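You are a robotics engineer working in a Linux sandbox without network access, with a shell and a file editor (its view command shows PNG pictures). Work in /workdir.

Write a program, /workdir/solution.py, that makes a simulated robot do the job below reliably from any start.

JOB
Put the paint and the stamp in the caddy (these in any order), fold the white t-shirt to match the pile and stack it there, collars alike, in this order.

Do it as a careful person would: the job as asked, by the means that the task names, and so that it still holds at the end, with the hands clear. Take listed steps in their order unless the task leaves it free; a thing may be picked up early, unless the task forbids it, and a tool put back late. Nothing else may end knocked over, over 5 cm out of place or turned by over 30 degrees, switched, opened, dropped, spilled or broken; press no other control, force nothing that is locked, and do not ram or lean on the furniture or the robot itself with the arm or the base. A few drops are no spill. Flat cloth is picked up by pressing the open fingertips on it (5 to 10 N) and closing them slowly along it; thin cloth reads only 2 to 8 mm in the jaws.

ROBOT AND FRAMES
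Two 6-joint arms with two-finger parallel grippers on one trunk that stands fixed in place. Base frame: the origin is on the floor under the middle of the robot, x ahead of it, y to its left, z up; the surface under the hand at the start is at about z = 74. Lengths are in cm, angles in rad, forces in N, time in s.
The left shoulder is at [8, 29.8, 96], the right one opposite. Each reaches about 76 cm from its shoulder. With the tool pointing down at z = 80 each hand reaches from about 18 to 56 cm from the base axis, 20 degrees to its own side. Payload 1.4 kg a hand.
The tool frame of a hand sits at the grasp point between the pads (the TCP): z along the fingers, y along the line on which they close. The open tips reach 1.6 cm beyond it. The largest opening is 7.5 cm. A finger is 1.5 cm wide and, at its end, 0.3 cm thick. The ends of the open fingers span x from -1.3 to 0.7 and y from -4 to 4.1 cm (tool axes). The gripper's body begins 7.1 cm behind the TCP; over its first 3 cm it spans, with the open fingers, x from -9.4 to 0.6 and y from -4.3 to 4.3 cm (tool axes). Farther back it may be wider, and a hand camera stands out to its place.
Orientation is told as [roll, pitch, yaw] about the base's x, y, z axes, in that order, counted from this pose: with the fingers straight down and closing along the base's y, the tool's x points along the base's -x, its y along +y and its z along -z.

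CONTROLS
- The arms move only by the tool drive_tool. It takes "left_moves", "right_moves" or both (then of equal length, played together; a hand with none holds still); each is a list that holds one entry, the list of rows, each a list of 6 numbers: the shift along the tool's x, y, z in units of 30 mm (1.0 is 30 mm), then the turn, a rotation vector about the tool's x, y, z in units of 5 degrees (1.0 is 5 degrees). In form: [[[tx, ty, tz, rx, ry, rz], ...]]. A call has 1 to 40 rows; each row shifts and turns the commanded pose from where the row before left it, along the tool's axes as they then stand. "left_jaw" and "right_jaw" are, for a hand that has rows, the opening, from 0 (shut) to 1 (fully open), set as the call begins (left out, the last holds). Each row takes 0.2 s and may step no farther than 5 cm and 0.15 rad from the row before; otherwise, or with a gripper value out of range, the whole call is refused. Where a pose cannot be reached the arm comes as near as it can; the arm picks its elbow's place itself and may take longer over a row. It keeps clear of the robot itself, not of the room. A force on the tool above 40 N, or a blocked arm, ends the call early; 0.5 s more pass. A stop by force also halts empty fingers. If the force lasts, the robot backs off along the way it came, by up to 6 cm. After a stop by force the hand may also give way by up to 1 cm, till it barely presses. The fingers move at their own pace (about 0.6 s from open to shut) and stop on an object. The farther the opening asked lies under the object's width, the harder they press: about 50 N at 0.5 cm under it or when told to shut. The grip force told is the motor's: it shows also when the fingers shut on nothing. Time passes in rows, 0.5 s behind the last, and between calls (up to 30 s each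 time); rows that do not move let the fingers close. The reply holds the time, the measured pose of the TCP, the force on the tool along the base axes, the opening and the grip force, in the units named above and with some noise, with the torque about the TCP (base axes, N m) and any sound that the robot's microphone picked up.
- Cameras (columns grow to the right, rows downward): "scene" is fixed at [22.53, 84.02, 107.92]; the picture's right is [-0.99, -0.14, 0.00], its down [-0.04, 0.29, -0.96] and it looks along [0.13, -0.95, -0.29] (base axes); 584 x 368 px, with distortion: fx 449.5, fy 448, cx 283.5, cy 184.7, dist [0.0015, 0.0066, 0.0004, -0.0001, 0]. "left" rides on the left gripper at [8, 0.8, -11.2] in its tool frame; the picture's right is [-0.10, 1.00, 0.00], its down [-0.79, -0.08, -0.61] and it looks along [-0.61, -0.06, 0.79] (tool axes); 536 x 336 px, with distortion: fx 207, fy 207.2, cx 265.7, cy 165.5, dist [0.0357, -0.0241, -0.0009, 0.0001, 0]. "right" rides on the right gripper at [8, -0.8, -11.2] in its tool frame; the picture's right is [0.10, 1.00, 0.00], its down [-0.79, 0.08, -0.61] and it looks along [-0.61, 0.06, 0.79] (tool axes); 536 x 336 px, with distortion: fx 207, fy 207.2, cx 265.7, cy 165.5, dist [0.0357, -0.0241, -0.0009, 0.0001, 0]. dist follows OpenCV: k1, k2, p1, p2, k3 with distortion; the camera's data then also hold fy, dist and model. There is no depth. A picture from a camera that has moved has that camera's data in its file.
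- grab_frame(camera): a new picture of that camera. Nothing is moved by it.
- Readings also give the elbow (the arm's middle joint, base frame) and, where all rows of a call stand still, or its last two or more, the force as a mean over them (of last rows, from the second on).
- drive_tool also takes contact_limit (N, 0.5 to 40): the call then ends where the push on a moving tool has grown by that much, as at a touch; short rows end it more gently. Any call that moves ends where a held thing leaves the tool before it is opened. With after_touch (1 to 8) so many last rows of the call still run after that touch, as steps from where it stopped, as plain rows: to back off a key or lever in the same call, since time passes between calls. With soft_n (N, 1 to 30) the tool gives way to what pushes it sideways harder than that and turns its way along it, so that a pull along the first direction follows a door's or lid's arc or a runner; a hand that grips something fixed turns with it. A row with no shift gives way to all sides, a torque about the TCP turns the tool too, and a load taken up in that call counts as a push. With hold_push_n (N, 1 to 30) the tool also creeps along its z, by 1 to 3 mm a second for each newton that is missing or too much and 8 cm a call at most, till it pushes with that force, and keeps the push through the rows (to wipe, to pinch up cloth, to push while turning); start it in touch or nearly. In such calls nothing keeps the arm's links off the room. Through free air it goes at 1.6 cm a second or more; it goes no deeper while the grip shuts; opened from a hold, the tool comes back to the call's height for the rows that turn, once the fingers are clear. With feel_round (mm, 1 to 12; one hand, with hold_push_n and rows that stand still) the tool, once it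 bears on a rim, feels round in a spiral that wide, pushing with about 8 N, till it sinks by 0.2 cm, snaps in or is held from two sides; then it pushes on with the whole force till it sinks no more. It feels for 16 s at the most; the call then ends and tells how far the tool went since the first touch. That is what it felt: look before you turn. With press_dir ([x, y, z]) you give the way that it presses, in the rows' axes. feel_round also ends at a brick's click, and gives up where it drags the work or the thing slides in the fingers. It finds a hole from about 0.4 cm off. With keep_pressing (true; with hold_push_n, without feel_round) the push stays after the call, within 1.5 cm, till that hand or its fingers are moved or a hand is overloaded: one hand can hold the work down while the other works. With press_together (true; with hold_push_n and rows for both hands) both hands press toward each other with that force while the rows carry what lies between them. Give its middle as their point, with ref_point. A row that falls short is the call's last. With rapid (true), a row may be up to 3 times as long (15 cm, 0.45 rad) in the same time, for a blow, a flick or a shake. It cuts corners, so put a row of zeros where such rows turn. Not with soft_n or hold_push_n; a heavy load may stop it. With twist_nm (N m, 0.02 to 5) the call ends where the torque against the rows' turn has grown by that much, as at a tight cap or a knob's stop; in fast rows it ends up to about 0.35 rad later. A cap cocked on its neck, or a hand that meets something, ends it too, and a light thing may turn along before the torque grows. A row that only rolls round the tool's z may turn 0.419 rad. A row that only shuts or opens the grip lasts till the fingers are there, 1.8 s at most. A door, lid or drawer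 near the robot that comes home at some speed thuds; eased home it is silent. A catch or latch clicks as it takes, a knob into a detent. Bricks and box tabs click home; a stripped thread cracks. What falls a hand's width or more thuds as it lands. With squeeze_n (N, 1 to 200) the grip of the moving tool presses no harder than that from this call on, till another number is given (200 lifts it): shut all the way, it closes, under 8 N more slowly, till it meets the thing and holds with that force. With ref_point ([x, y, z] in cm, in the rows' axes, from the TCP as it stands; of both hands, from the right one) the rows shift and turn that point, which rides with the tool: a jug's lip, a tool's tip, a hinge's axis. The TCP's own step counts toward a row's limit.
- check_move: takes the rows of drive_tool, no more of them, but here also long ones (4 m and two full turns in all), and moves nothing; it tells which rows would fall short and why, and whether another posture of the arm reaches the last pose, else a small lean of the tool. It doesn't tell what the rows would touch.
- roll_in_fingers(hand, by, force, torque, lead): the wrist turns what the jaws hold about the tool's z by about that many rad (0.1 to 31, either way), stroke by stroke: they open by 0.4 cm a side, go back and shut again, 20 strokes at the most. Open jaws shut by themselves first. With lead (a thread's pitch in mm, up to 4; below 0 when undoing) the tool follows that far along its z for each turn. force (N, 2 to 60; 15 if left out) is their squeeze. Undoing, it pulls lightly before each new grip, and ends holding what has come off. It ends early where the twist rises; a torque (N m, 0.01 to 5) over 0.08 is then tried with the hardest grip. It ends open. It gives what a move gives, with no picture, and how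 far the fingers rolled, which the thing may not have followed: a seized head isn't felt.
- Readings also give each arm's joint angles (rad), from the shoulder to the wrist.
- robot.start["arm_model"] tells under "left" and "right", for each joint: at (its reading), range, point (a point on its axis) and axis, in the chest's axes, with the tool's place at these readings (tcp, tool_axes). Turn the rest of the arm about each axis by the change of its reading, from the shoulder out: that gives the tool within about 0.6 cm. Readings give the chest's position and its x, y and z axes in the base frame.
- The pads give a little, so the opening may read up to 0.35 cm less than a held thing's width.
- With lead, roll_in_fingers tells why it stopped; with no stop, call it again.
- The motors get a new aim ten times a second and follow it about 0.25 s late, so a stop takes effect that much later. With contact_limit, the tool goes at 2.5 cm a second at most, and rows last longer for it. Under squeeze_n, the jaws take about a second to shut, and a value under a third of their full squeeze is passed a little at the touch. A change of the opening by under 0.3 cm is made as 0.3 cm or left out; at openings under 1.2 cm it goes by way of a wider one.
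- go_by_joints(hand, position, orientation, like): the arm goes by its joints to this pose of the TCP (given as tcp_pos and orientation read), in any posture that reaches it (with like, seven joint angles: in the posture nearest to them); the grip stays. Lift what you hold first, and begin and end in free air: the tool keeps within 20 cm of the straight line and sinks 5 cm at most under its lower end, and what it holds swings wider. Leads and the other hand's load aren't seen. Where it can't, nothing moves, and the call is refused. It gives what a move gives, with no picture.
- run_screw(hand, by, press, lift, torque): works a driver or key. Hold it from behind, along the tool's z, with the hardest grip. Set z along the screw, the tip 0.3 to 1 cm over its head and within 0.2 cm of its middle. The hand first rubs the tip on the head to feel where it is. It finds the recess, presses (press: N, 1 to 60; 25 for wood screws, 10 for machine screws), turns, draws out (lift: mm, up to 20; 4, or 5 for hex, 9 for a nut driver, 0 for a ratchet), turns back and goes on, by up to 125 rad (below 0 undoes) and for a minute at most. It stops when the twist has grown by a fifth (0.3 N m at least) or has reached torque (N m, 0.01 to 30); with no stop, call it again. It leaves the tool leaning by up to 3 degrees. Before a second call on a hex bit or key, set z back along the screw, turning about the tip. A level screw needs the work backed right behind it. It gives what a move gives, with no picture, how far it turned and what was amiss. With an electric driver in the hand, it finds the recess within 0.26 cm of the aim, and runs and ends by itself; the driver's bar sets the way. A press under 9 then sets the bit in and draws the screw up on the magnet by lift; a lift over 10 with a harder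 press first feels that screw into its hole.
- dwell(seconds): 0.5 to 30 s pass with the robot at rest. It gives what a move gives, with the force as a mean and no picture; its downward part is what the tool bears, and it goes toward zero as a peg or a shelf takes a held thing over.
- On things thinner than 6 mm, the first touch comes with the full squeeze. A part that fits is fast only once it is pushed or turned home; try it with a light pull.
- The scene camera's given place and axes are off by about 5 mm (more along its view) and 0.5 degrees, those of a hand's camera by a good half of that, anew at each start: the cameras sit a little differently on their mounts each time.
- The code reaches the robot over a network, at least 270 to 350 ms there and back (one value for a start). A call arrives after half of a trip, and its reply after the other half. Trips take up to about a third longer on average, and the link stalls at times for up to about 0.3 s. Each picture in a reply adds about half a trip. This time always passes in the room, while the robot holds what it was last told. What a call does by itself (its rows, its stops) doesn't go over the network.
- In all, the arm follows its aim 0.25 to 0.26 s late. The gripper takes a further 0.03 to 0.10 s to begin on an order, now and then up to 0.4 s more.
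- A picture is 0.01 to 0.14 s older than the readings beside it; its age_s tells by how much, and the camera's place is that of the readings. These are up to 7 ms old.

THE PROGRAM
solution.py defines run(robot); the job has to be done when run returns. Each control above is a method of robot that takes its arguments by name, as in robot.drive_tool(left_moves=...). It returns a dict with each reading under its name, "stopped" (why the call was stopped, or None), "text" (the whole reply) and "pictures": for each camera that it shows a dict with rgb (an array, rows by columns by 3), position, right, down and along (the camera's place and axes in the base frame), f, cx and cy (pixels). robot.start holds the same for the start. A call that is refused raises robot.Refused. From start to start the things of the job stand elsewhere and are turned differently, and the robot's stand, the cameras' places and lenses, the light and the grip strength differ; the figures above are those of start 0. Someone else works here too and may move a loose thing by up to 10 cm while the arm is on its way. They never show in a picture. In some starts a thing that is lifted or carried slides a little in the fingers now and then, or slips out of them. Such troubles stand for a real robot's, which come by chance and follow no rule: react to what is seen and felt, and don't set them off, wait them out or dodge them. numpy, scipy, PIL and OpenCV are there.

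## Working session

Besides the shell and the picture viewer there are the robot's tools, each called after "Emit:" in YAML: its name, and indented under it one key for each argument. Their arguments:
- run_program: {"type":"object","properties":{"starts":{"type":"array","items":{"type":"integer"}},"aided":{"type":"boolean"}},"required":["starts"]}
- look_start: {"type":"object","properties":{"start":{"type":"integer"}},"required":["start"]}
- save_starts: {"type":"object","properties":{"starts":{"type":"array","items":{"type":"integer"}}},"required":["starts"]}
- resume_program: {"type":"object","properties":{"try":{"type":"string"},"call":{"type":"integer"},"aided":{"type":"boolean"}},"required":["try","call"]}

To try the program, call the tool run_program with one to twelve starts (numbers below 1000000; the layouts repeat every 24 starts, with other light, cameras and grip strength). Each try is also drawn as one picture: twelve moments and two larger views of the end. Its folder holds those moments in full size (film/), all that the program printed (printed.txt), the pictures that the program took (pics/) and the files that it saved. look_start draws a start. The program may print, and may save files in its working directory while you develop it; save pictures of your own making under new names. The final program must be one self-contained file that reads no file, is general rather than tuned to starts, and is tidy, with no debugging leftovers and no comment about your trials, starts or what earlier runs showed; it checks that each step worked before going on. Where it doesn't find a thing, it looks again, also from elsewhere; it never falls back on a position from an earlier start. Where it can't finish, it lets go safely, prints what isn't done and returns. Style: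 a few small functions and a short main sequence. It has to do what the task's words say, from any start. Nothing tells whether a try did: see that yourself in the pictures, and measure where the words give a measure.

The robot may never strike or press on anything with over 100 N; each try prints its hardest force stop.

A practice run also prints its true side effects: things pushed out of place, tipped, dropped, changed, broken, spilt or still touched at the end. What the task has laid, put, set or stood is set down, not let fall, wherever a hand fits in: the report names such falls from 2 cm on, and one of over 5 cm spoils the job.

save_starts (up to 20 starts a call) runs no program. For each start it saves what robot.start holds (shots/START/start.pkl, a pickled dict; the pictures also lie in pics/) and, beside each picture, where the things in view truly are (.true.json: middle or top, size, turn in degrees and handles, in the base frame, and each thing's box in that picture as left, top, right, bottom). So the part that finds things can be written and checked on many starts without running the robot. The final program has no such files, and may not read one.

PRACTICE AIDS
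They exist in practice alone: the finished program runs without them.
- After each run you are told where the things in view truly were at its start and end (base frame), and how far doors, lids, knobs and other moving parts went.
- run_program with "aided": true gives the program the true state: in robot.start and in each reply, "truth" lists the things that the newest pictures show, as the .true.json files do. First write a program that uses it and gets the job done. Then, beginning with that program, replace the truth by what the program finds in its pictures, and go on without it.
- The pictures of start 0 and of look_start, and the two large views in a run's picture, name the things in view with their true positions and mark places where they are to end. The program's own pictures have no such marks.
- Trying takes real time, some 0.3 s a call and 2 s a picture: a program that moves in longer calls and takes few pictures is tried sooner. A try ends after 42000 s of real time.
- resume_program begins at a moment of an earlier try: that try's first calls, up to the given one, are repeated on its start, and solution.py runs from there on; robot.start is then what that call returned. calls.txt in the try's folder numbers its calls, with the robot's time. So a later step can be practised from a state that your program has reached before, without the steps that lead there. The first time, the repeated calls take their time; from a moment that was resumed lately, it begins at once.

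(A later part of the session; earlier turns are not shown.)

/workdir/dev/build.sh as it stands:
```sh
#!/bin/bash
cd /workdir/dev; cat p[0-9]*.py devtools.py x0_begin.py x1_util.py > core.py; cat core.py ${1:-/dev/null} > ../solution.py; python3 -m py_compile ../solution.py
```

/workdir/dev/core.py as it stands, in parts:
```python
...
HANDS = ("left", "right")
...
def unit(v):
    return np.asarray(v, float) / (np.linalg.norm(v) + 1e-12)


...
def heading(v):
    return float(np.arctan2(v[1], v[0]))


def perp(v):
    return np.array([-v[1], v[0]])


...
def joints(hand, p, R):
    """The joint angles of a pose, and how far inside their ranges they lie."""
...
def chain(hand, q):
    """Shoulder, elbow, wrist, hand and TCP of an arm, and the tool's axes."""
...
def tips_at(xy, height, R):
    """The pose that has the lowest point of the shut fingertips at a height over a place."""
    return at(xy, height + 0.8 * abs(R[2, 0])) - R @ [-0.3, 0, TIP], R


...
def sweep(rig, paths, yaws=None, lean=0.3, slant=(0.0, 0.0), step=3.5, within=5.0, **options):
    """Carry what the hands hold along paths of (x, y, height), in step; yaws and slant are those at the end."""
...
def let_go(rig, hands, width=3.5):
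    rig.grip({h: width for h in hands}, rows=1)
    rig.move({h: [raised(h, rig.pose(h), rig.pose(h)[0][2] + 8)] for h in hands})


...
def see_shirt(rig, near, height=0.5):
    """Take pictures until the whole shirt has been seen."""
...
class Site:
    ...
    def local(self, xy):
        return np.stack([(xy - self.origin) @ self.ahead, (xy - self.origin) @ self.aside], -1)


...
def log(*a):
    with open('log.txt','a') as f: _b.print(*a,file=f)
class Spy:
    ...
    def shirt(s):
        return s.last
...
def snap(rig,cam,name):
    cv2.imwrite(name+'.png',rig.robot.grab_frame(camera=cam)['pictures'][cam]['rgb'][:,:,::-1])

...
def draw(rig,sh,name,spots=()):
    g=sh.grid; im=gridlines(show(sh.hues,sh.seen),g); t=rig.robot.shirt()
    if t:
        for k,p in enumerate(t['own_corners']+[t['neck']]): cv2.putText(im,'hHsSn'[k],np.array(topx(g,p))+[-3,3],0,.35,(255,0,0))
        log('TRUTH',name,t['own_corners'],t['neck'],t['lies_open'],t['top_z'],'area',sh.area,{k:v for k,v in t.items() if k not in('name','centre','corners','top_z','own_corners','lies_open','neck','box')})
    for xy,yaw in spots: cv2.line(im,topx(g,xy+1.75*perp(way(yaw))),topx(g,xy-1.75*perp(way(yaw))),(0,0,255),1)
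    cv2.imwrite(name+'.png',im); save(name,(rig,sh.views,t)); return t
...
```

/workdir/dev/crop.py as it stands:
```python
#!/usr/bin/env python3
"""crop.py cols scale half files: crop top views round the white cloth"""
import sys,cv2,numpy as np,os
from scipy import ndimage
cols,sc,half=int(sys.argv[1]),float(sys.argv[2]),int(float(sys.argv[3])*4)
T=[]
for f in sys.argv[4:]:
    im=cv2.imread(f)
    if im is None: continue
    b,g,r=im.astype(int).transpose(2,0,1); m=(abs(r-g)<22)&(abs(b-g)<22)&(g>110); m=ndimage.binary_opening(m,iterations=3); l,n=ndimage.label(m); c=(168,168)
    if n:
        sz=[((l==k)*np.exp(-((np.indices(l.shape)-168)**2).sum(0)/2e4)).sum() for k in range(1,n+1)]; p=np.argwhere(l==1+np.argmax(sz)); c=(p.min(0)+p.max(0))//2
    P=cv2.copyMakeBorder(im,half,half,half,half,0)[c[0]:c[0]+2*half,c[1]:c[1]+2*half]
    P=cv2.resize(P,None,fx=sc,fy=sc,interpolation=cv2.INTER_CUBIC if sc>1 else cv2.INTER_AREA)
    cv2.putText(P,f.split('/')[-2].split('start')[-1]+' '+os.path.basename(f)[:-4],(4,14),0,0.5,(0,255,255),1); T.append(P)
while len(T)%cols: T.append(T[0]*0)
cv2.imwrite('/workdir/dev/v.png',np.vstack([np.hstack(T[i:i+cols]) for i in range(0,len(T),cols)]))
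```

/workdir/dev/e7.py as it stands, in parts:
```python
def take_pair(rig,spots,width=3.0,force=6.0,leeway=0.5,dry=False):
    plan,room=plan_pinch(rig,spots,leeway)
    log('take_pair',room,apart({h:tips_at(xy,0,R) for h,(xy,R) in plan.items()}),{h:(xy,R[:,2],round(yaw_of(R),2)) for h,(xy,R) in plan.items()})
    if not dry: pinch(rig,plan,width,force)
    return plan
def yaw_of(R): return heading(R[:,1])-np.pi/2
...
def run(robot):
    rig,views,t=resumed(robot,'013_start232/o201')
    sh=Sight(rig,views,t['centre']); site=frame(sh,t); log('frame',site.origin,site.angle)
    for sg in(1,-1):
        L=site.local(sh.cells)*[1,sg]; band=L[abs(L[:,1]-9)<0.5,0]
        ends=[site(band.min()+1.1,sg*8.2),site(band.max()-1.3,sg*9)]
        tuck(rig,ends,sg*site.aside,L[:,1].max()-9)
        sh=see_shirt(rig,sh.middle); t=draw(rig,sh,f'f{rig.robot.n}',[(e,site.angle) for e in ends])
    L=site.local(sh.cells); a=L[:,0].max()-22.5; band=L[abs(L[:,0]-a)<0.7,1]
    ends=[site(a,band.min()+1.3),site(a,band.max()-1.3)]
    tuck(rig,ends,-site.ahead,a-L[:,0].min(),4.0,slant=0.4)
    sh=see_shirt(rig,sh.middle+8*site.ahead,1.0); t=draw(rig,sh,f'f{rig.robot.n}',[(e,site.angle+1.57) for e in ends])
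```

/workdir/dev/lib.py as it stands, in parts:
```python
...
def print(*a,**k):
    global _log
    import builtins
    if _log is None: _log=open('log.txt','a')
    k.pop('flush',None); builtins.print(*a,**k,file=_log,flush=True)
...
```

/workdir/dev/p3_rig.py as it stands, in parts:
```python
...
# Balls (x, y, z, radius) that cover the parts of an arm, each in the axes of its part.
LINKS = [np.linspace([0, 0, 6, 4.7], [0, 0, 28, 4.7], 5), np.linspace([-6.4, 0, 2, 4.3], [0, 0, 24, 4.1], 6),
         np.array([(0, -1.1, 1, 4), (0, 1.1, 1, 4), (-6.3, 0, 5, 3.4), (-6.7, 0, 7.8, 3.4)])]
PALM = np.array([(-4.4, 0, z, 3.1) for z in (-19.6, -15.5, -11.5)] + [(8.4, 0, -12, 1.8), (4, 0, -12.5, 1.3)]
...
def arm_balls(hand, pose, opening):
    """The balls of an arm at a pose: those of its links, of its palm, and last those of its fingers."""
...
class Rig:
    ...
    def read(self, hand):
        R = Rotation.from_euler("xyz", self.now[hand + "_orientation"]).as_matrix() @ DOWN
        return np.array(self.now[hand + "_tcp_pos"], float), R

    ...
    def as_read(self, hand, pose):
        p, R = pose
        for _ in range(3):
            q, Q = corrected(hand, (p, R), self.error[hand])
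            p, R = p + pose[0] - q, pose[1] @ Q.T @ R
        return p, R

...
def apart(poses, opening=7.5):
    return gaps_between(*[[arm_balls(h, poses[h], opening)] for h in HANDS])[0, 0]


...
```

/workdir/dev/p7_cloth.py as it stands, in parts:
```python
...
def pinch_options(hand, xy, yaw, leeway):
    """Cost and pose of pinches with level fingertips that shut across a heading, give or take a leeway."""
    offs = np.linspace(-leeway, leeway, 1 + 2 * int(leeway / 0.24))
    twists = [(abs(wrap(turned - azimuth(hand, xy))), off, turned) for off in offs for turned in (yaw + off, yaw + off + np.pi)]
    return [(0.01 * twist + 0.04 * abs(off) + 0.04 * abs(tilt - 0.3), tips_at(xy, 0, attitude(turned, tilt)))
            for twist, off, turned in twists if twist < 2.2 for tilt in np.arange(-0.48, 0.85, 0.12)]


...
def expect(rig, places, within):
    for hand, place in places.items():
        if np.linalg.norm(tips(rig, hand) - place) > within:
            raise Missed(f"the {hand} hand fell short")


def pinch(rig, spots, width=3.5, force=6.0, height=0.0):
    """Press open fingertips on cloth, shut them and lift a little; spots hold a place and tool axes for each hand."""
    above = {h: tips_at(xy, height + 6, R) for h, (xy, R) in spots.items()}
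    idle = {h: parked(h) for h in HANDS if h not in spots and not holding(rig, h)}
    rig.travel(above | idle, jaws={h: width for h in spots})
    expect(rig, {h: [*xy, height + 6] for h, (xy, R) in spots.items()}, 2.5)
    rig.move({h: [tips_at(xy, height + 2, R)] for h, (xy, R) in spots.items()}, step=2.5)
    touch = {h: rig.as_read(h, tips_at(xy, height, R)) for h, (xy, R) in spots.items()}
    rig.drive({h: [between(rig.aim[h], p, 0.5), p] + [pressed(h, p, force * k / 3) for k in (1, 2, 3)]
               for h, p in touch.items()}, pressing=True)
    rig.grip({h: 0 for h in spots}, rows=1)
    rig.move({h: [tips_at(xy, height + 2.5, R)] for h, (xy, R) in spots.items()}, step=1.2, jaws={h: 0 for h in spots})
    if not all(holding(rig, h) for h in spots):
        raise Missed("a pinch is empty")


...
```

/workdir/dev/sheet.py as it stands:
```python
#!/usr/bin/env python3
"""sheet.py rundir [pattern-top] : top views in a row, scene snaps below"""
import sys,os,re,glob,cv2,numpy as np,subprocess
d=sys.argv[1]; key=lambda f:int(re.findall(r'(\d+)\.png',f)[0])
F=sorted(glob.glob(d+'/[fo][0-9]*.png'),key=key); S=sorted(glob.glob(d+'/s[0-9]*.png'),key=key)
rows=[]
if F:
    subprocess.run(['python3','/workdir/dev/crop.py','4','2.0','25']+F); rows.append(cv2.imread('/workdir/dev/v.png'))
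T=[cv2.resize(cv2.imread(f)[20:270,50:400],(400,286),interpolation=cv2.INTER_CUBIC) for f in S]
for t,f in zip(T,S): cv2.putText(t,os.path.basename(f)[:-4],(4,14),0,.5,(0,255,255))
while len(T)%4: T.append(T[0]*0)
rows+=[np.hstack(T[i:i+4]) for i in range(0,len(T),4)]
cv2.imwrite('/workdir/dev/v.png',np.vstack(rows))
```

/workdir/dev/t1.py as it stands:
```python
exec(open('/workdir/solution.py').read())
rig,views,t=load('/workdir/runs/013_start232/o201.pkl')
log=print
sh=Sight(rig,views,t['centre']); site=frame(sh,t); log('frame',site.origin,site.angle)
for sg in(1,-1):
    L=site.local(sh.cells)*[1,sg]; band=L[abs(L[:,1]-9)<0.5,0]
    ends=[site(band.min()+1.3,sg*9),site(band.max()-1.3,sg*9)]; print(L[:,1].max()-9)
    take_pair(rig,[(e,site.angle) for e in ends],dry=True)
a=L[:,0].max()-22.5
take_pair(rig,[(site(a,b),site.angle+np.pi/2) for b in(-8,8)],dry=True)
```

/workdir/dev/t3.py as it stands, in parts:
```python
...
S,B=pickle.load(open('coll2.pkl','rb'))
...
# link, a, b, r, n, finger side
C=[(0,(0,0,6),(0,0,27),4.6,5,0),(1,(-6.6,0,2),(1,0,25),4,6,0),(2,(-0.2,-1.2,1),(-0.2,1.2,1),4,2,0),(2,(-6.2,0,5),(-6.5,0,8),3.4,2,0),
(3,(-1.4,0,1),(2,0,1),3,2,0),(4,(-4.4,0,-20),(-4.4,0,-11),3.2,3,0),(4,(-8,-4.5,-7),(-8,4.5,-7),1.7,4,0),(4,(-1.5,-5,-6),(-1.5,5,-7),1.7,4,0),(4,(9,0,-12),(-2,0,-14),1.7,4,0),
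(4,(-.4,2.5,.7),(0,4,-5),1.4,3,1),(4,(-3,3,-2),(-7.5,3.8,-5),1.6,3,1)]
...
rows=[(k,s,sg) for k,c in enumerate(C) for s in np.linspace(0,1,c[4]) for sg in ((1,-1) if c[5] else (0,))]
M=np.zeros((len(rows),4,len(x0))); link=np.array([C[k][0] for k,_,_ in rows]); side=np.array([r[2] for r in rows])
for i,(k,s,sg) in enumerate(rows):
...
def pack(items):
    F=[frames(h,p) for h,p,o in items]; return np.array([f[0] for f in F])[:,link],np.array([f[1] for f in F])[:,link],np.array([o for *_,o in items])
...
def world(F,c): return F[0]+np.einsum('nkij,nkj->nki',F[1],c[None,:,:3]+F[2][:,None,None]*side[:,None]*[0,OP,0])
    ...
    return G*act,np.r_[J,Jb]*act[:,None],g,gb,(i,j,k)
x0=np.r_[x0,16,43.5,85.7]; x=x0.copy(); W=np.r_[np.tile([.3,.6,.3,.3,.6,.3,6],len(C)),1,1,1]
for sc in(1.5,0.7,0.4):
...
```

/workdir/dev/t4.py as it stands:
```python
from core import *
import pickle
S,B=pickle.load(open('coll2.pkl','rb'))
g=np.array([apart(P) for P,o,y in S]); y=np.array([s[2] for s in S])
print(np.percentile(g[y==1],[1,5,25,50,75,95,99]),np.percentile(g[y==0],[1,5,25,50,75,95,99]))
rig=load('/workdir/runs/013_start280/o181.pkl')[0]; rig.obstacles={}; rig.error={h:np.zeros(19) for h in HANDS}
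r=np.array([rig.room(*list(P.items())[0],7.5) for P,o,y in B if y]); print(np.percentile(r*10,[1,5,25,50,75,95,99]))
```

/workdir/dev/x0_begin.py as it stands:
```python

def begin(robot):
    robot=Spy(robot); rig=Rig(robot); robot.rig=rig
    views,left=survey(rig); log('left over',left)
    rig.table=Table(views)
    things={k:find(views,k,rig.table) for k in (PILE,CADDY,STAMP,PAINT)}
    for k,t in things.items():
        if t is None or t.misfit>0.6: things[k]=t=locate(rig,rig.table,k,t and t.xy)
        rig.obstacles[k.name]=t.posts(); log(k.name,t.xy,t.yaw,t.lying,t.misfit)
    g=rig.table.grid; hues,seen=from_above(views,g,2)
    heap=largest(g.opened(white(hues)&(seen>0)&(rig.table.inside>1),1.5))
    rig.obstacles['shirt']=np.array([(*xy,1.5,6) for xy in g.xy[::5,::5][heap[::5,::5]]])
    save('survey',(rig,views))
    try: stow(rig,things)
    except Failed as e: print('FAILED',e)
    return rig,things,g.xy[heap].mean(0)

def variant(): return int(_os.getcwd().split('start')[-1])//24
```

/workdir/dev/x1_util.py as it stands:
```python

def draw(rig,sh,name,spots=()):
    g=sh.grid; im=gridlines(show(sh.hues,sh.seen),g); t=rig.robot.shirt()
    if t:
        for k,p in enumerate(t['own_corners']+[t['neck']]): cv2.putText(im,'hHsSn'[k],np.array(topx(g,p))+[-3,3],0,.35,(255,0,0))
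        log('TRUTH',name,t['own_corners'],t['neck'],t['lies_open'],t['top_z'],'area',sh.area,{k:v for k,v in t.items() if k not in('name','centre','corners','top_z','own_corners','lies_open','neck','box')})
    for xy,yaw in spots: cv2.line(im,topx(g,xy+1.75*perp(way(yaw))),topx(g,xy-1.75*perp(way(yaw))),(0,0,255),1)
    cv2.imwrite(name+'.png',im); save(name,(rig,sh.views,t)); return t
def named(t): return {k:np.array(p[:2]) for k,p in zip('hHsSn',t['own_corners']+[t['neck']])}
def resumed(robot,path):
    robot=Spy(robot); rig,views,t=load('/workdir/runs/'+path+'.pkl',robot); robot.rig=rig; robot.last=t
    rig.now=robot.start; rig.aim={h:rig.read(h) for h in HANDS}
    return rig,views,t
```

```bash
cd /workdir/dev; cut -c1-520 ../runs/021_start232/log.txt; cat >> t1.py <<'E'
plan=take_pair(rig,[(np.array([67.59,-10.36]),site.angle),(np.array([30.26,-11.82]),site.angle)],dry=True)
for hl,hr in((0,0),(6,6),(6,9),(13,13)):
    P={h:rig.as_read(h,tips_at(plan[h][0],z,plan[h][1])) for h,z in zip(HANDS,(hl,hr))}
    a,b=[arm_balls(h,P[h],3) for h in HANDS]; d=cdist(a[:,:3],b[:,:3])-a[:,3:]-b[:,3]; i,j=np.unravel_index(d.argmin(),d.shape)
    print(hl,hr,d.min(),i,j,a[i],b[j],[joints(h,*P[h]) for h in HANDS])
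E
python3 t1.py | tail -5
```

```text
frame [63.31 -2.23] -3.1237990742312607
take_pair 0.07595953320427719 4.43421963475545 {'right': (array([ 67.59, -10.36]), array([ 0.65,  0.37, -0.67]), 0.52), 'left': (array([ 30.26, -11.82]), array([ 0.12,  0.  , -0.99]), 0.02)}
#1 t=389.9 w=5 tuck/take_pair/pinch/travel | l [ 29.82 -11.74  82.26] F[-2.2, 2.2, 1.1] o3.01 g0.0 | r [ 66.42 -11.15  85.37] F[7.6, 2.4, -0.3] o3.04 g0.0 right hand out of reach, approached as far as the arm can: row 16 (row 16: the arm would meet the other arm; short by 3.1 cm and 0.0 rad)
take_pair 0.07609406102493553 4.4331165568536095 {'right': (array([ 67.59, -10.36]), array([ 0.65,  0.37, -0.67]), 0.52), 'left': (array([ 30.26, -11.82]), array([ 0.12,  0.  , -0.99]), 0.02)}
0 0 3.695802479878078 11 4 [ 31.72 -11.74  98.62   4.  ] [ 33.25 -22.04 105.35   4.7 ] [(array([-1.  ,  1.08,  0.84,  0.93,  0.1 ,  1.03]), np.float64(0.376063757142098)), (array([0.28, 1.23, 0.76, 0.12, 0.12, 0.18]), np.float64(0.303920527676483))]
6 6 2.007930667489945 13 7 [ 36.25 -16.72 100.85   3.4 ] [ 41.68 -19.58 108.27   4.22] [(array([-1.  ,  1.01,  0.74,  1.1 ,  0.1 ,  1.03]), np.float64(0.29389580335682197)), (array([0.28, 1.12, 0.73, 0.25, 0.12, 0.18]), np.float64(0.286833550204977))]
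6 9 2.950457610199803 11 4 [ 31.81 -11.88 104.55   4.  ] [ 31.58 -22.53 109.28   4.7 ] [(array([-1.  ,  1.01,  0.74,  1.1 ,  0.1 ,  1.03]), np.float64(0.29389580335682197)), (array([0.28, 1.08, 0.69, 0.34, 0.12, 0.18]), np.float64(0.25459058876650786))]
13 13 -0.8876801476489722 13 7 [ 36.41 -16.97 107.84   3.4 ] [ 40.43 -19.94 112.36   4.22] [(array([-1.  ,  1.01,  0.46,  1.38,  0.1 ,  1.03]), np.float64(0.11541016569230085)), (array([0.28, 1.04, 0.59, 0.47, 0.12, 0.18]), np.float64(0.18753972795485652))]
```

```bash
cd /workdir/dev; python3 - <<'E'
s=open('t3.py').read()
s=s.replace("C=[(0,(0,0,6),(0,0,27),4.6,5,0),(1,(-6.6,0,2),(1,0,25),4,6,0),","C=[(0,(0,1.5,6),(0,1.5,27),3.5,8,2),(1,(-6.6,1.5,2),(0,1.5,25),3.3,9,2),(1,(0,1.5,0),(0,1.5,16),2.5,5,2),")
s=s.replace("side=np.array([r[2] for r in rows])","side=np.array([r[2]*(C[r[0]][5]==1) for r in rows])").replace("np.tile([.3,.6,.3,.3,.6,.3,6]","np.tile([.3,.3,.3,.3,.3,.3,1.5]")
open('t3.py','w').write(s)
E
python3 t3.py 0 | tail -14
```

```text
[-0.73 -0.51 -0.2   0.02  0.24  0.66  0.98] [-0.47 -0.19  0.33] [-0.88 -0.36 -0.28 -0.18  0.04  0.62  1.57]
0 [-1.2 -2.1  6.7  0.7  2.5 27.1  3.7] 8 0.36 0
1 [-8.3  1.4  2.5  1.3 -0.8 25.1  3.5] 85 0.33 4
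1 [-4.8  8.1  1.2 -1.2 -0.5 14.7  2.4] 37 0.41 0
2 [-0.1 -1.1  0.9 -0.3  1.1  0.7  4.2] 301 0.35 10
2 [-6.2  0.   5.1 -6.7 -0.1  7.8  3.4] 718 0.4 0
3 [-0.7  0.   1.3  0.5 -0.   1.3  3.1] 266 0.31 5
4 [ -4.3   0.  -18.1  -4.5  -0.3 -15.4   3.2] 186 0.27 1
4 [-9.  -5.8 -6.5 -8.7  5.6 -7.   0.6] 336 0.39 93
4 [-1.4 -6.2 -6.2 -3.3  6.  -6.2  0.5] 83 0.34 27
4 [ 10.   -0.1 -12.   -3.7   0.2 -13.3   0.3] 131 0.4 238
4 [ 0.2  3.9  2.   0.6  6.2 -5.5  0.2] 191 0.33 154
4 [-2.6  4.7 -1.6 -9.   5.6 -5.1  0.3] 383 0.34 55
[16.49 43.42 87.31]
```

```bash
cd /workdir/dev; cat >> t3.py <<'E'
def mk(h,q): p,R=chain(h,np.array(q)); return p[-1],R
c=M@x[:-3]
for ql,qr in (([-1,1.01,.74,1.1,.1,1.03],[.28,1.12,.73,.25,.12,.18]),([-1,1.01,.74,1.1,.1,1.03],[.28,1.08,.69,.34,.12,.18])):
    a=world(pack([('left',mk('left',ql),0)]),c)[0]; b=world(pack([('right',mk('right',qr),0)]),c)[0]; d=cdist(a,b)-c[:,3:]-c[:,3]; ii,jj=np.unravel_index(d.argmin(),d.shape); print(d.min(),rows[ii],rows[jj])
m=((cap[i]==2)|(cap[j]==2))&(y==1)
for n in np.where(m)[0][:37]: print(rows[i[n]][0],round(rows[i[n]][1],2),rows[i[n]][2],'|',rows[j[n]][0],round(rows[j[n]][1],2),rows[j[n]][2],round(apart(S[n][0]),1),end=' ;; ')
E
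python3 t3.py 0 | tail -3
```

```text
0.26808600380611347 (3, np.float64(1.0), 0) (2, np.float64(0.25), 1)
1.201211602923423 (3, np.float64(0.0), 0) (0, np.float64(1.0), 1)
11 0.5 -1 | 2 0.5 1 0.2 ;; 4 0.0 0 | 2 0.75 1 0.1 ;; 11 1.0 -1 | 2 0.0 1 0.0 ;; 11 1.0 1 | 2 0.75 1 0.3 ;; 4 1.0 0 | 2 0.0 1 1.9 ;; 11 1.0 -1 | 2 0.5 1 2.4 ;; 2 0.75 -1 | 3 1.0 0 -0.3 ;; 3 1.0 0 | 2 0.75 1 -1.2 ;; 4 1.0 0 | 2 0.25 1 2.0 ;; 11 1.0 1 | 2 0.75 1 0.2 ;; 11 1.0 -1 | 2 0.5 1 2.4 ;; 2 1.0 1 | 4 0.0 0 -0.8 ;; 3 1.0 0 | 2 0.75 1 -0.1 ;; 11 0.5 -1 | 2 1.0 -1 -0.8 ;; 3 0.0 0 | 2 0.5 1 0.7 ;; 2 0.75 -1 | 3 1.0 0 0.2 ;; 2 0.0 -1 | 4 1.0 0 1.5 ;; 2 0.0 -1 | 3 1.0 0 0.3 ;; 11 1.0 1 | 2 0.75 1 0.2 ;; 11 0.5 -1 | 2 0.5 1 2.5 ;; 9 0.0 0 | 2 0.75 1 0.2 ;; 11 1.0 1 | 2 0.5 1 0.6 ;; 2 0.25 -1 | 4 1.0 0 3.9 ;; 2 0.0 -1 | 3 1.0 0 1.7 ;; 11 1.0 1 | 2 0.25 1 4.3 ;; 2 1.0 1 | 11 1.0 -1 -0.4 ;; 3 1.0 0 | 2 0.75 1 -0.8 ;; 2 0.75 -1 | 7 1.0 0 -0.3 ;; 2 0.0 -1 | 4 0.0 0 3.4 ;; 10 0.0 -1 | 2 1.0 -1 -0.9 ;; 4 0.0 0 | 2 0.25 1 2.4 ;; 3 1.0 0 | 2 0.75 1 -0.1 ;; 2 0.5 -1 | 4 1.0 0 0.8 ;; 2 0.25 -1 | 11 1.0 1 4.2 ;; 4 0.0 0 | 2 1.0 -1 -0.7 ;; 7 0.67 0 | 2 0.0 1 0.9 ;; 7 1.0 0 | 2 0.5 1 1.6 ;; 
```

```bash
cd /workdir/dev; python3 - <<'E'
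s=open('p3_rig.py').read()
s=s.replace('''LINKS = [np.linspace([0, 0, 6, 4.7], [0, 0, 28, 4.7], 5), np.linspace([-6.4, 0, 2, 4.3], [0, 0, 24, 4.1], 6),
''','''LINKS = [np.linspace([0, 0, 6, 5.2], [0, 0, 28, 5.2], 5),
         np.vstack([np.linspace([-7.5, 0, 2.5, 4.6], [0.8, 0, 24, 4.0], 7)]
                   + [np.linspace([-4.8, y, 1.2, 2.7], [-2.1, y / 4, 11.3, 2.7], 4) for y in (-8, 8)]),
''')
open('p3_rig.py','w').write(s)
s=open('p7_cloth.py').read()
s=s.replace("above = {h: tips_at(xy, height + 6, R)","above = {h: tips_at(xy, height + 5, R)").replace("expect(rig, {h: [*xy, height + 6]","expect(rig, {h: [*xy, height + 5]")
open('p7_cloth.py','w').write(s)
E
./build.sh e7.py; python3 t4.py; python3 t1.py | cut -c1-250
```

```text
[-3.08 -2.4  -1.46 -0.71 -0.1   0.51  0.83] [-3.38 -2.57 -1.72 -1.19 -0.57  0.48  1.19]
[-2.3  -2.07 -1.44 -1.13 -0.82 -0.42  0.24]
frame [63.31 -2.23] -3.1237990742312607
10.053527779383831
take_pair 0.06124077543476013 3.893504049695479 {'right': (array([ 67.41, -11.16]), array([ 0.65,  0.37, -0.67]), 0.52), 'left': (array([ 30.26, -11.82]), array([ 0.12,  0.  , -0.99]), 0.02)}
11.725765014610161
take_pair 0.10107425977262444 5.855037536675592 {'left': (array([67.16,  6.84]), array([ 0.58, -0.31, -0.75]), -0.48), 'right': (array([28.49,  6.15]), array([-0.58,  0.31, -0.75]), -3.62)}
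take_pair 0.1150786560924965 5.4718901488087885 {'left': (array([48.17,  5.5 ]), array([ 0.01, -0.35, -0.94]), -1.55), 'right': (array([ 48.46, -10.5 ]), array([-0.01,  0.46, -0.89]), -4.69)}
take_pair 0.04618434256170852 3.603189902312006 {'right': (array([ 67.59, -10.36]), array([ 0.65,  0.37, -0.67]), 0.52), 'left': (array([ 30.26, -11.82]), array([ 0.12,  0.  , -0.99]), 0.02)}
0 0 2.6614931470126537 21 17 [ 33.56 -10.55  98.62   4.  ] [ 35.65 -15.09 106.54   2.7 ] [(array([-1.  ,  1.08,  0.84,  0.93,  0.1 ,  1.03]), np.float64(0.376063757142098)), (array([0.28, 1.23, 0.76, 0.12, 0.12, 0.18]), np.float64(0.303920527676483))
6 6 0.3264034887113789 20 17 [ 31.81 -11.88 104.55   4.  ] [ 34.26 -15.49 110.06   2.7 ] [(array([-1.  ,  1.01,  0.74,  1.1 ,  0.1 ,  1.03]), np.float64(0.29389580335682197)), (array([0.28, 1.12, 0.73, 0.25, 0.12, 0.18]), np.float64(0.286833550204977
6 9 1.3766030913305292 20 17 [ 31.81 -11.88 104.55   4.  ] [ 33.58 -15.69 111.45   2.7 ] [(array([-1.  ,  1.01,  0.74,  1.1 ,  0.1 ,  1.03]), np.float64(0.29389580335682197)), (array([0.28, 1.08, 0.69, 0.34, 0.12, 0.18]), np.float64(0.254590588766507
13 13 -2.6108824130268866 20 17 [ 31.97 -12.13 111.55   4.  ] [ 32.78 -15.93 112.84   2.7 ] [(array([-1.  ,  1.01,  0.46,  1.38,  0.1 ,  1.03]), np.float64(0.11541016569230085)), (array([0.28, 1.04, 0.59, 0.47, 0.12, 0.18]), np.float64(0.187539727954
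```

```bash
cd /workdir/dev; sed -i 's/height + 5, R/height + 3.5, R/; s/\[\*xy, height + 5\]/[*xy, height + 3.5]/; s/tips_at(xy, 0, attitude(turned, tilt)))/tips_at(xy, 1.5, attitude(turned, tilt)))/' p7_cloth.py; ./build.sh e7.py; python3 t1.py | head -4| cut -c1-250
```

```text
frame [63.31 -2.23] -3.1237990742312607
10.053527779383831
take_pair 0.0926890295980987 4.839736119098349 {'right': (array([ 67.41, -11.16]), array([ 0.57,  0.33, -0.75]), 0.52), 'left': (array([ 30.26, -11.82]), array([-0.65, -0.37, -0.67]), -2.62)}
11.725765014610161
```

Emit:
resume_program:
  try: "013_start232"
  call: 201
  aided: true

```text
start 232: the program ran to its end; ended at 515 s after 61 calls; force stops 0; side effects: none; picture: runs/022_start232/film.png
truly, at the start (base frame, cm): paint middle [31.9, 19.3, 78.7], turned -107.0 degrees; caddy top [38.0, 33.5, 74.4], turned -90.0 degrees; stamp middle [30.8, 11.3, 77.1], turned -14.0 degrees; white t-shirt middle [39.5, -12.1, 76.2], its own corners (two of the hem, then the upper outer ends) [[34.9, -15.2, 74.3], [39.8, -11.4, 74.2], [43.7, -17.7, 74.1], [33.4, -1.4, 74.1]], the middle of its top edge [43.5, -7.9, 74.2], 22% lying open; caddy middle [38.0, 33.5, 75.7], turned -90.0 degrees
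truly, at the end (base frame, cm): paint middle [41.2, 32.5, 79.1], turned -80.0 degrees; caddy top [38.0, 33.5, 74.4], turned -90.0 degrees; stamp middle [35.1, 33.8, 77.5], turned 2.0 degrees; white t-shirt middle [40.5, -2.2, 75.4], its own corners (two of the hem, then the upper outer ends) [[31.7, 8.2, 75.9], [35.3, -14.7, 74.1], [34.1, -9.5, 75.2], [35.3, -0.2, 74.5]], the middle of its top edge [30.7, -0.8, 74.4], 33% lying open; caddy middle [38.0, 33.5, 75.7], turned -90.0 degrees; folded yellow t-shirt middle [42.8, -45.7, 77.1], turned -77.0 degrees; folded yellow t-shirt middle [43.8, -44.5, 75.0], turned -80.0 degrees
```

```bash
cd /workdir; grep "TRUTH\|HUNG\|grip\|reach\|stopped" runs/022_start232/log.txt | cut -c1-300; rm -f dev/v.png; python3 dev/sheet.py runs/022_start232
```

```text
#4 t=399.1 w=81 tuck/take_pair/pinch/grip | l [ 30.31 -11.77  76.72] F[-1.0, 1.6, 6.3] o0.38 g13.9 | r [ 66.81 -10.69  75.56] F[-1.4, -1.2, 6.3] o0.34 g9.7
HUNG [[69.8, 11.0, 75.0], [69.1, -2.2, 79.9], [36.1, -7.8, 74.6], [39.7, 12.9, 74.1]]
#10 t=408.5 w=168 tuck/grip | l [ 29.64 -12.34  76.91] F[0.7, -0.4, 1.6] o2.17 g0.0 | r [ 66.9  -10.91  76.47] F[-0.4, 0.9, 0.2] o2.23 g0.0
TRUTH f23 [[70.0, 10.3, 74.9], [68.9, -7.2, 74.2], [35.9, -8.1, 74.1], [39.7, 12.9, 74.1]] [28.1, -3.1, 74.2] 0.69 76.8 area 1067.0 {}
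#27 t=445.8 w=284 tuck/take_pair/pinch/grip | l [67.9   6.4  75.65] F[-0.4, 0.0, 7.4] o0.36 g16.1 | r [29.    6.46 76.26] F[-1.0, -1.3, 6.8] o0.2 g14.7
HUNG [[70.7, -5.3, 81.4], [69.1, -7.5, 74.2], [36.0, -8.1, 74.1], [36.7, 1.0, 74.2]]
#33 t=454.8 w=369 tuck/grip | l [68.13  6.79 76.54] F[-1.4, 0.2, 1.2] o2.25 g0.1 | r [28.5   6.54 76.7 ] F[-0.4, -0.9, 0.4] o2.19 g0.1
TRUTH f44 [[70.5, 2.2, 74.4], [69.1, -7.4, 74.2], [36.0, -8.1, 74.1], [36.6, 1.0, 74.1]] [28.8, -1.4, 74.2] 0.54 76.8 area 821.9375 {}
#48 t=489.4 w=472 tuck/take_pair/pinch/grip | l [49.32  6.79 76.22] F[-1.2, 1.1, 7.2] o0.45 g52.4 | r [ 48.86 -11.02  75.88] F[-0.5, -0.1, 6.4] o0.23 g9.2
HUNG [[28.3, 7.5, 77.0], [30.3, -12.9, 75.9], [29.4, -9.4, 78.6], [29.0, 0.0, 82.0]]
#54 t=502.3 w=590 tuck/grip | l [48.68  7.49 76.85] F[-0.5, -0.3, 0.8] o2.22 g0.0 | r [ 50.02 -11.01  76.89] F[-1.0, -0.2, 0.7] o2.21 g0.1
TRUTH f61 [[31.7, 8.2, 75.9], [35.3, -14.7, 74.1], [34.1, -9.5, 75.2], [35.3, -0.2, 74.5]] [30.7, -0.8, 74.4] 0.33 79.2 area 505.9375 {}
```

View /workdir/dev/v.png

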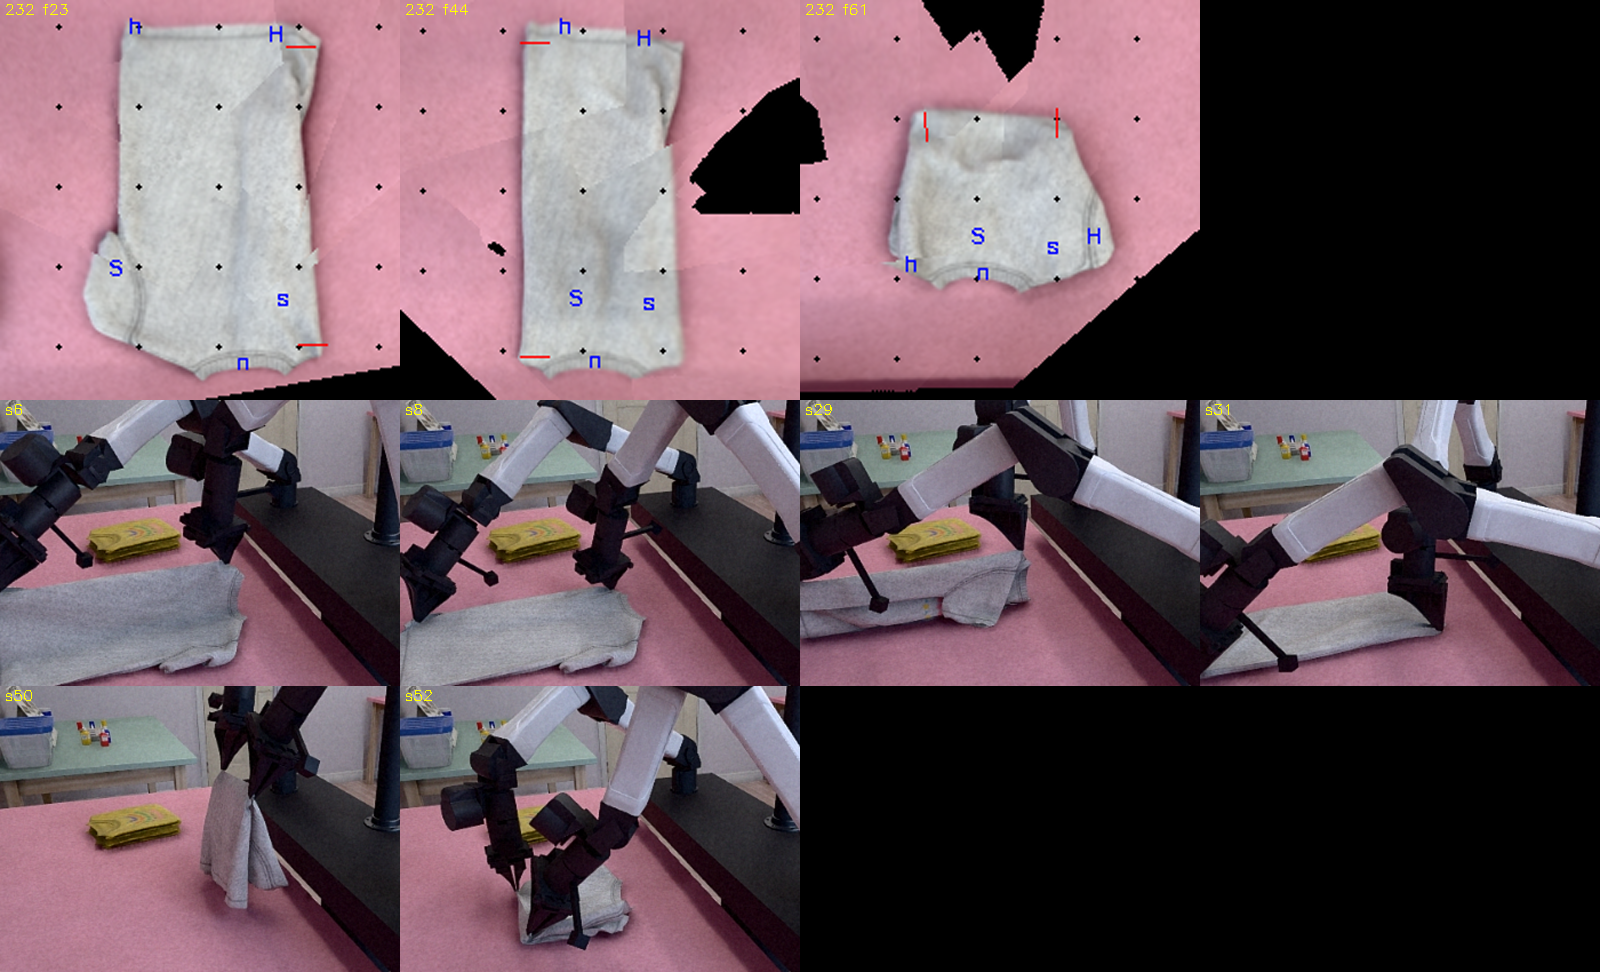

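```bash
cd /workdir/dev; python3 - <<'E'
s=open('e7.py').read()
a=s.index("    L=site.local(sh.cells); a=L[:,0].max()-22.5")
s=s[:a]+'''    L=site.local(sh.cells); a=L[:,0].max()-22.8; band=L[abs(L[:,0]-a)<0.7,1]
    ends=[site(a,band.min()+1.2),site(a,band.max()-1.2)]; out=-site.ahead
    plan=take_pair(rig,[(e,heading(perp(out))) for e in ends],4.5,leeway=0.25); mid=(ends[0]+ends[1])/2
    P=lambda *pts:{h:[(*(xy+0.5*unit(xy-mid)+u*out),z) for u,z in pts] for h,(xy,R) in plan.items()}
    yaws={h:yaw_of(R) for h,(xy,R) in plan.items()}
    sweep(rig,P((-5,8),(-11,12.5)),yaws,lean=0.1,step=3,pressing=True)
    snap(rig,'scene',f's{rig.robot.n}'); log('HUNG',rig.robot.shirt()['own_corners'])
    sweep(rig,P((-3,9),(5,7)),yaws,lean=0.1,step=2.5,pressing=True)
    snap(rig,'scene',f's{rig.robot.n}'); log('HUNG',rig.robot.shirt()['own_corners'])
    sweep(rig,P((12,3),(16,1.2)),yaws,lean=0.1,step=2.5,slant=-0.4*out,pressing=True)
    snap(rig,'scene',f's{rig.robot.n}')
    let_go(rig,HANDS,2.8)
    sh=see_shirt(rig,mid+5*out,1.5); t=draw(rig,sh,f'f{rig.robot.n}')
'''
s=s.replace("ends=[site(band.min()+1.1,sg*8.2),site(band.max()-1.3,sg*9)]","ends=[site(band.min()+1.1,sg*7.8),site(band.max()-1.3,sg*8.4)]").replace("L[:,1].max()-9)","L[:,1].max()-8,3.6)")
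open('e7.py','w').write(s)
E
./build.sh e7.py
```

```text
(no output)
```

Emit:
resume_program:
  try: "013_start232"
  call: 201
  aided: true

```text
start 232: the program ran to its end; ended at 514 s after 63 calls; force stops 0; side effects: none; picture: runs/023_start232/film.png
truly, at the start (base frame, cm): paint middle [31.9, 19.3, 78.7], turned -107.0 degrees; caddy top [38.0, 33.5, 74.4], turned -90.0 degrees; stamp middle [30.8, 11.3, 77.1], turned -14.0 degrees; white t-shirt middle [39.5, -12.1, 76.2], its own corners (two of the hem, then the upper outer ends) [[34.9, -15.2, 74.3], [39.8, -11.4, 74.2], [43.7, -17.7, 74.1], [33.4, -1.4, 74.1]], the middle of its top edge [43.5, -7.9, 74.2], 22% lying open; caddy middle [38.0, 33.5, 75.7], turned -90.0 degrees
truly, at the end (base frame, cm): paint middle [41.2, 32.5, 79.1], turned -80.0 degrees; caddy top [38.0, 33.5, 74.4], turned -90.0 degrees; stamp middle [35.1, 33.8, 77.5], turned 2.0 degrees; white t-shirt middle [58.7, -2.4, 75.5], its own corners (two of the hem, then the upper outer ends) [[60.2, 2.7, 74.2], [60.9, -6.5, 74.2], [53.2, -6.7, 74.1], [53.2, 2.3, 74.1]], the middle of its top edge [47.0, -2.4, 74.2], 28% lying open; caddy middle [38.0, 33.5, 75.7], turned -90.0 degrees; folded yellow t-shirt middle [42.8, -45.7, 77.1], turned -77.0 degrees; folded yellow t-shirt middle [43.8, -44.5, 75.0], turned -80.0 degrees
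```

```bash
cd /workdir; grep "TRUTH\|HUNG\|pinch/grip\|reach\|stopped" runs/023_start232/log.txt | cut -c1-300; rm -f dev/v.png; python3 dev/sheet.py runs/023_start232
```

```text
#1 t=390.3 w=5 tuck/take_pair/pinch/travel | l [ 29.74 -11.12  79.91] F[-0.6, -0.1, 1.2] o3.6 g0.0 | r [ 66.43 -10.68  80.16] F[-3.7, -0.9, 0.7] o3.58 g0.0 right hand out of reach, approached as far as the arm can: row 17 (row 17: the arm would meet the other arm; short by 0.4 cm and 0.0 rad)
#2 t=391.5 w=6 tuck/take_pair/pinch/move | l [ 29.87 -11.    78.64] F[3.5, -5.4, -1.1] o3.6 g0.1 | r [ 66.42 -10.68  80.17] F[0.4, -0.2, 0.5] o3.58 g0.1 right hand out of reach, approached as far as the arm can: row 1 (row 1: the arm would meet the other arm; short by 1.3 cm and 0.0 rad)
#4 t=394.7 w=33 tuck/take_pair/pinch/grip | l [ 29.59 -10.79  76.55] F[-2.0, 3.5, 9.1] o0.29 g52.0 | r [ 66.66 -10.37  75.37] F[-2.0, -1.0, 5.8] o0.26 g52.3
HUNG [[70.1, 11.3, 74.8], [69.0, -1.0, 81.2], [35.5, -6.0, 74.7], [39.8, 12.8, 74.1]]
#12 t=407.0 w=139 see_shirt/travel | l [ 29.23 -12.32  83.92] F[0.2, -0.9, -1.6] o2.19 g0.1 | r [ 66.93 -11.01  84.2 ] F[0.1, 0.4, -1.5] o7.48 g0.1 left hand out of reach, approached as far as the arm can: row 1 (row 1: the arm would meet the other arm; short by 0.5 cm and 0.0 rad)
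TRUTH f25 [[70.2, 10.1, 75.1], [68.4, -7.7, 74.2], [35.5, -6.5, 74.1], [39.8, 12.8, 74.1]] [28.3, -3.5, 74.2] 0.68 76.7 area 1024.125 {}
#29 t=445.3 w=227 tuck/take_pair/pinch/grip | l [67.86  5.96 75.66] F[-3.2, 1.5, 5.8] o0.2 g51.8 | r [29.31  5.78 76.25] F[-1.3, -1.8, 8.4] o0.36 g20.7
HUNG [[70.8, -5.4, 81.4], [68.5, -7.7, 74.2], [35.6, -6.4, 74.1], [36.6, 1.6, 74.5]]
TRUTH f44 [[70.5, 1.4, 74.3], [68.5, -7.6, 74.2], [35.6, -6.4, 74.1], [37.3, 3.4, 74.1]] [28.6, -2.0, 74.2] 0.5 76.8 area 756.5625 {}
#48 t=485.3 w=421 take_pair/pinch/grip | l [48.93  5.61 76.23] F[-0.2, 0.7, 8.7] o0.38 g51.9 | r [ 49.29 -10.29  75.91] F[-0.5, -0.9, 6.1] o0.39 g10.2
HUNG [[50.7, 3.5, 74.2], [52.3, -8.0, 74.2], [36.4, -6.4, 74.2], [38.4, 3.5, 74.1]]
HUNG [[53.5, 3.3, 74.2], [54.5, -7.0, 74.2], [42.8, -6.1, 74.1], [44.0, 3.6, 74.1]]
TRUTH f63 [[60.2, 2.7, 74.2], [60.9, -6.5, 74.2], [53.2, -6.7, 74.1], [53.2, 2.3, 74.1]] [47.0, -2.4, 74.2] 0.28 78.3 area 428.5625 {}
```

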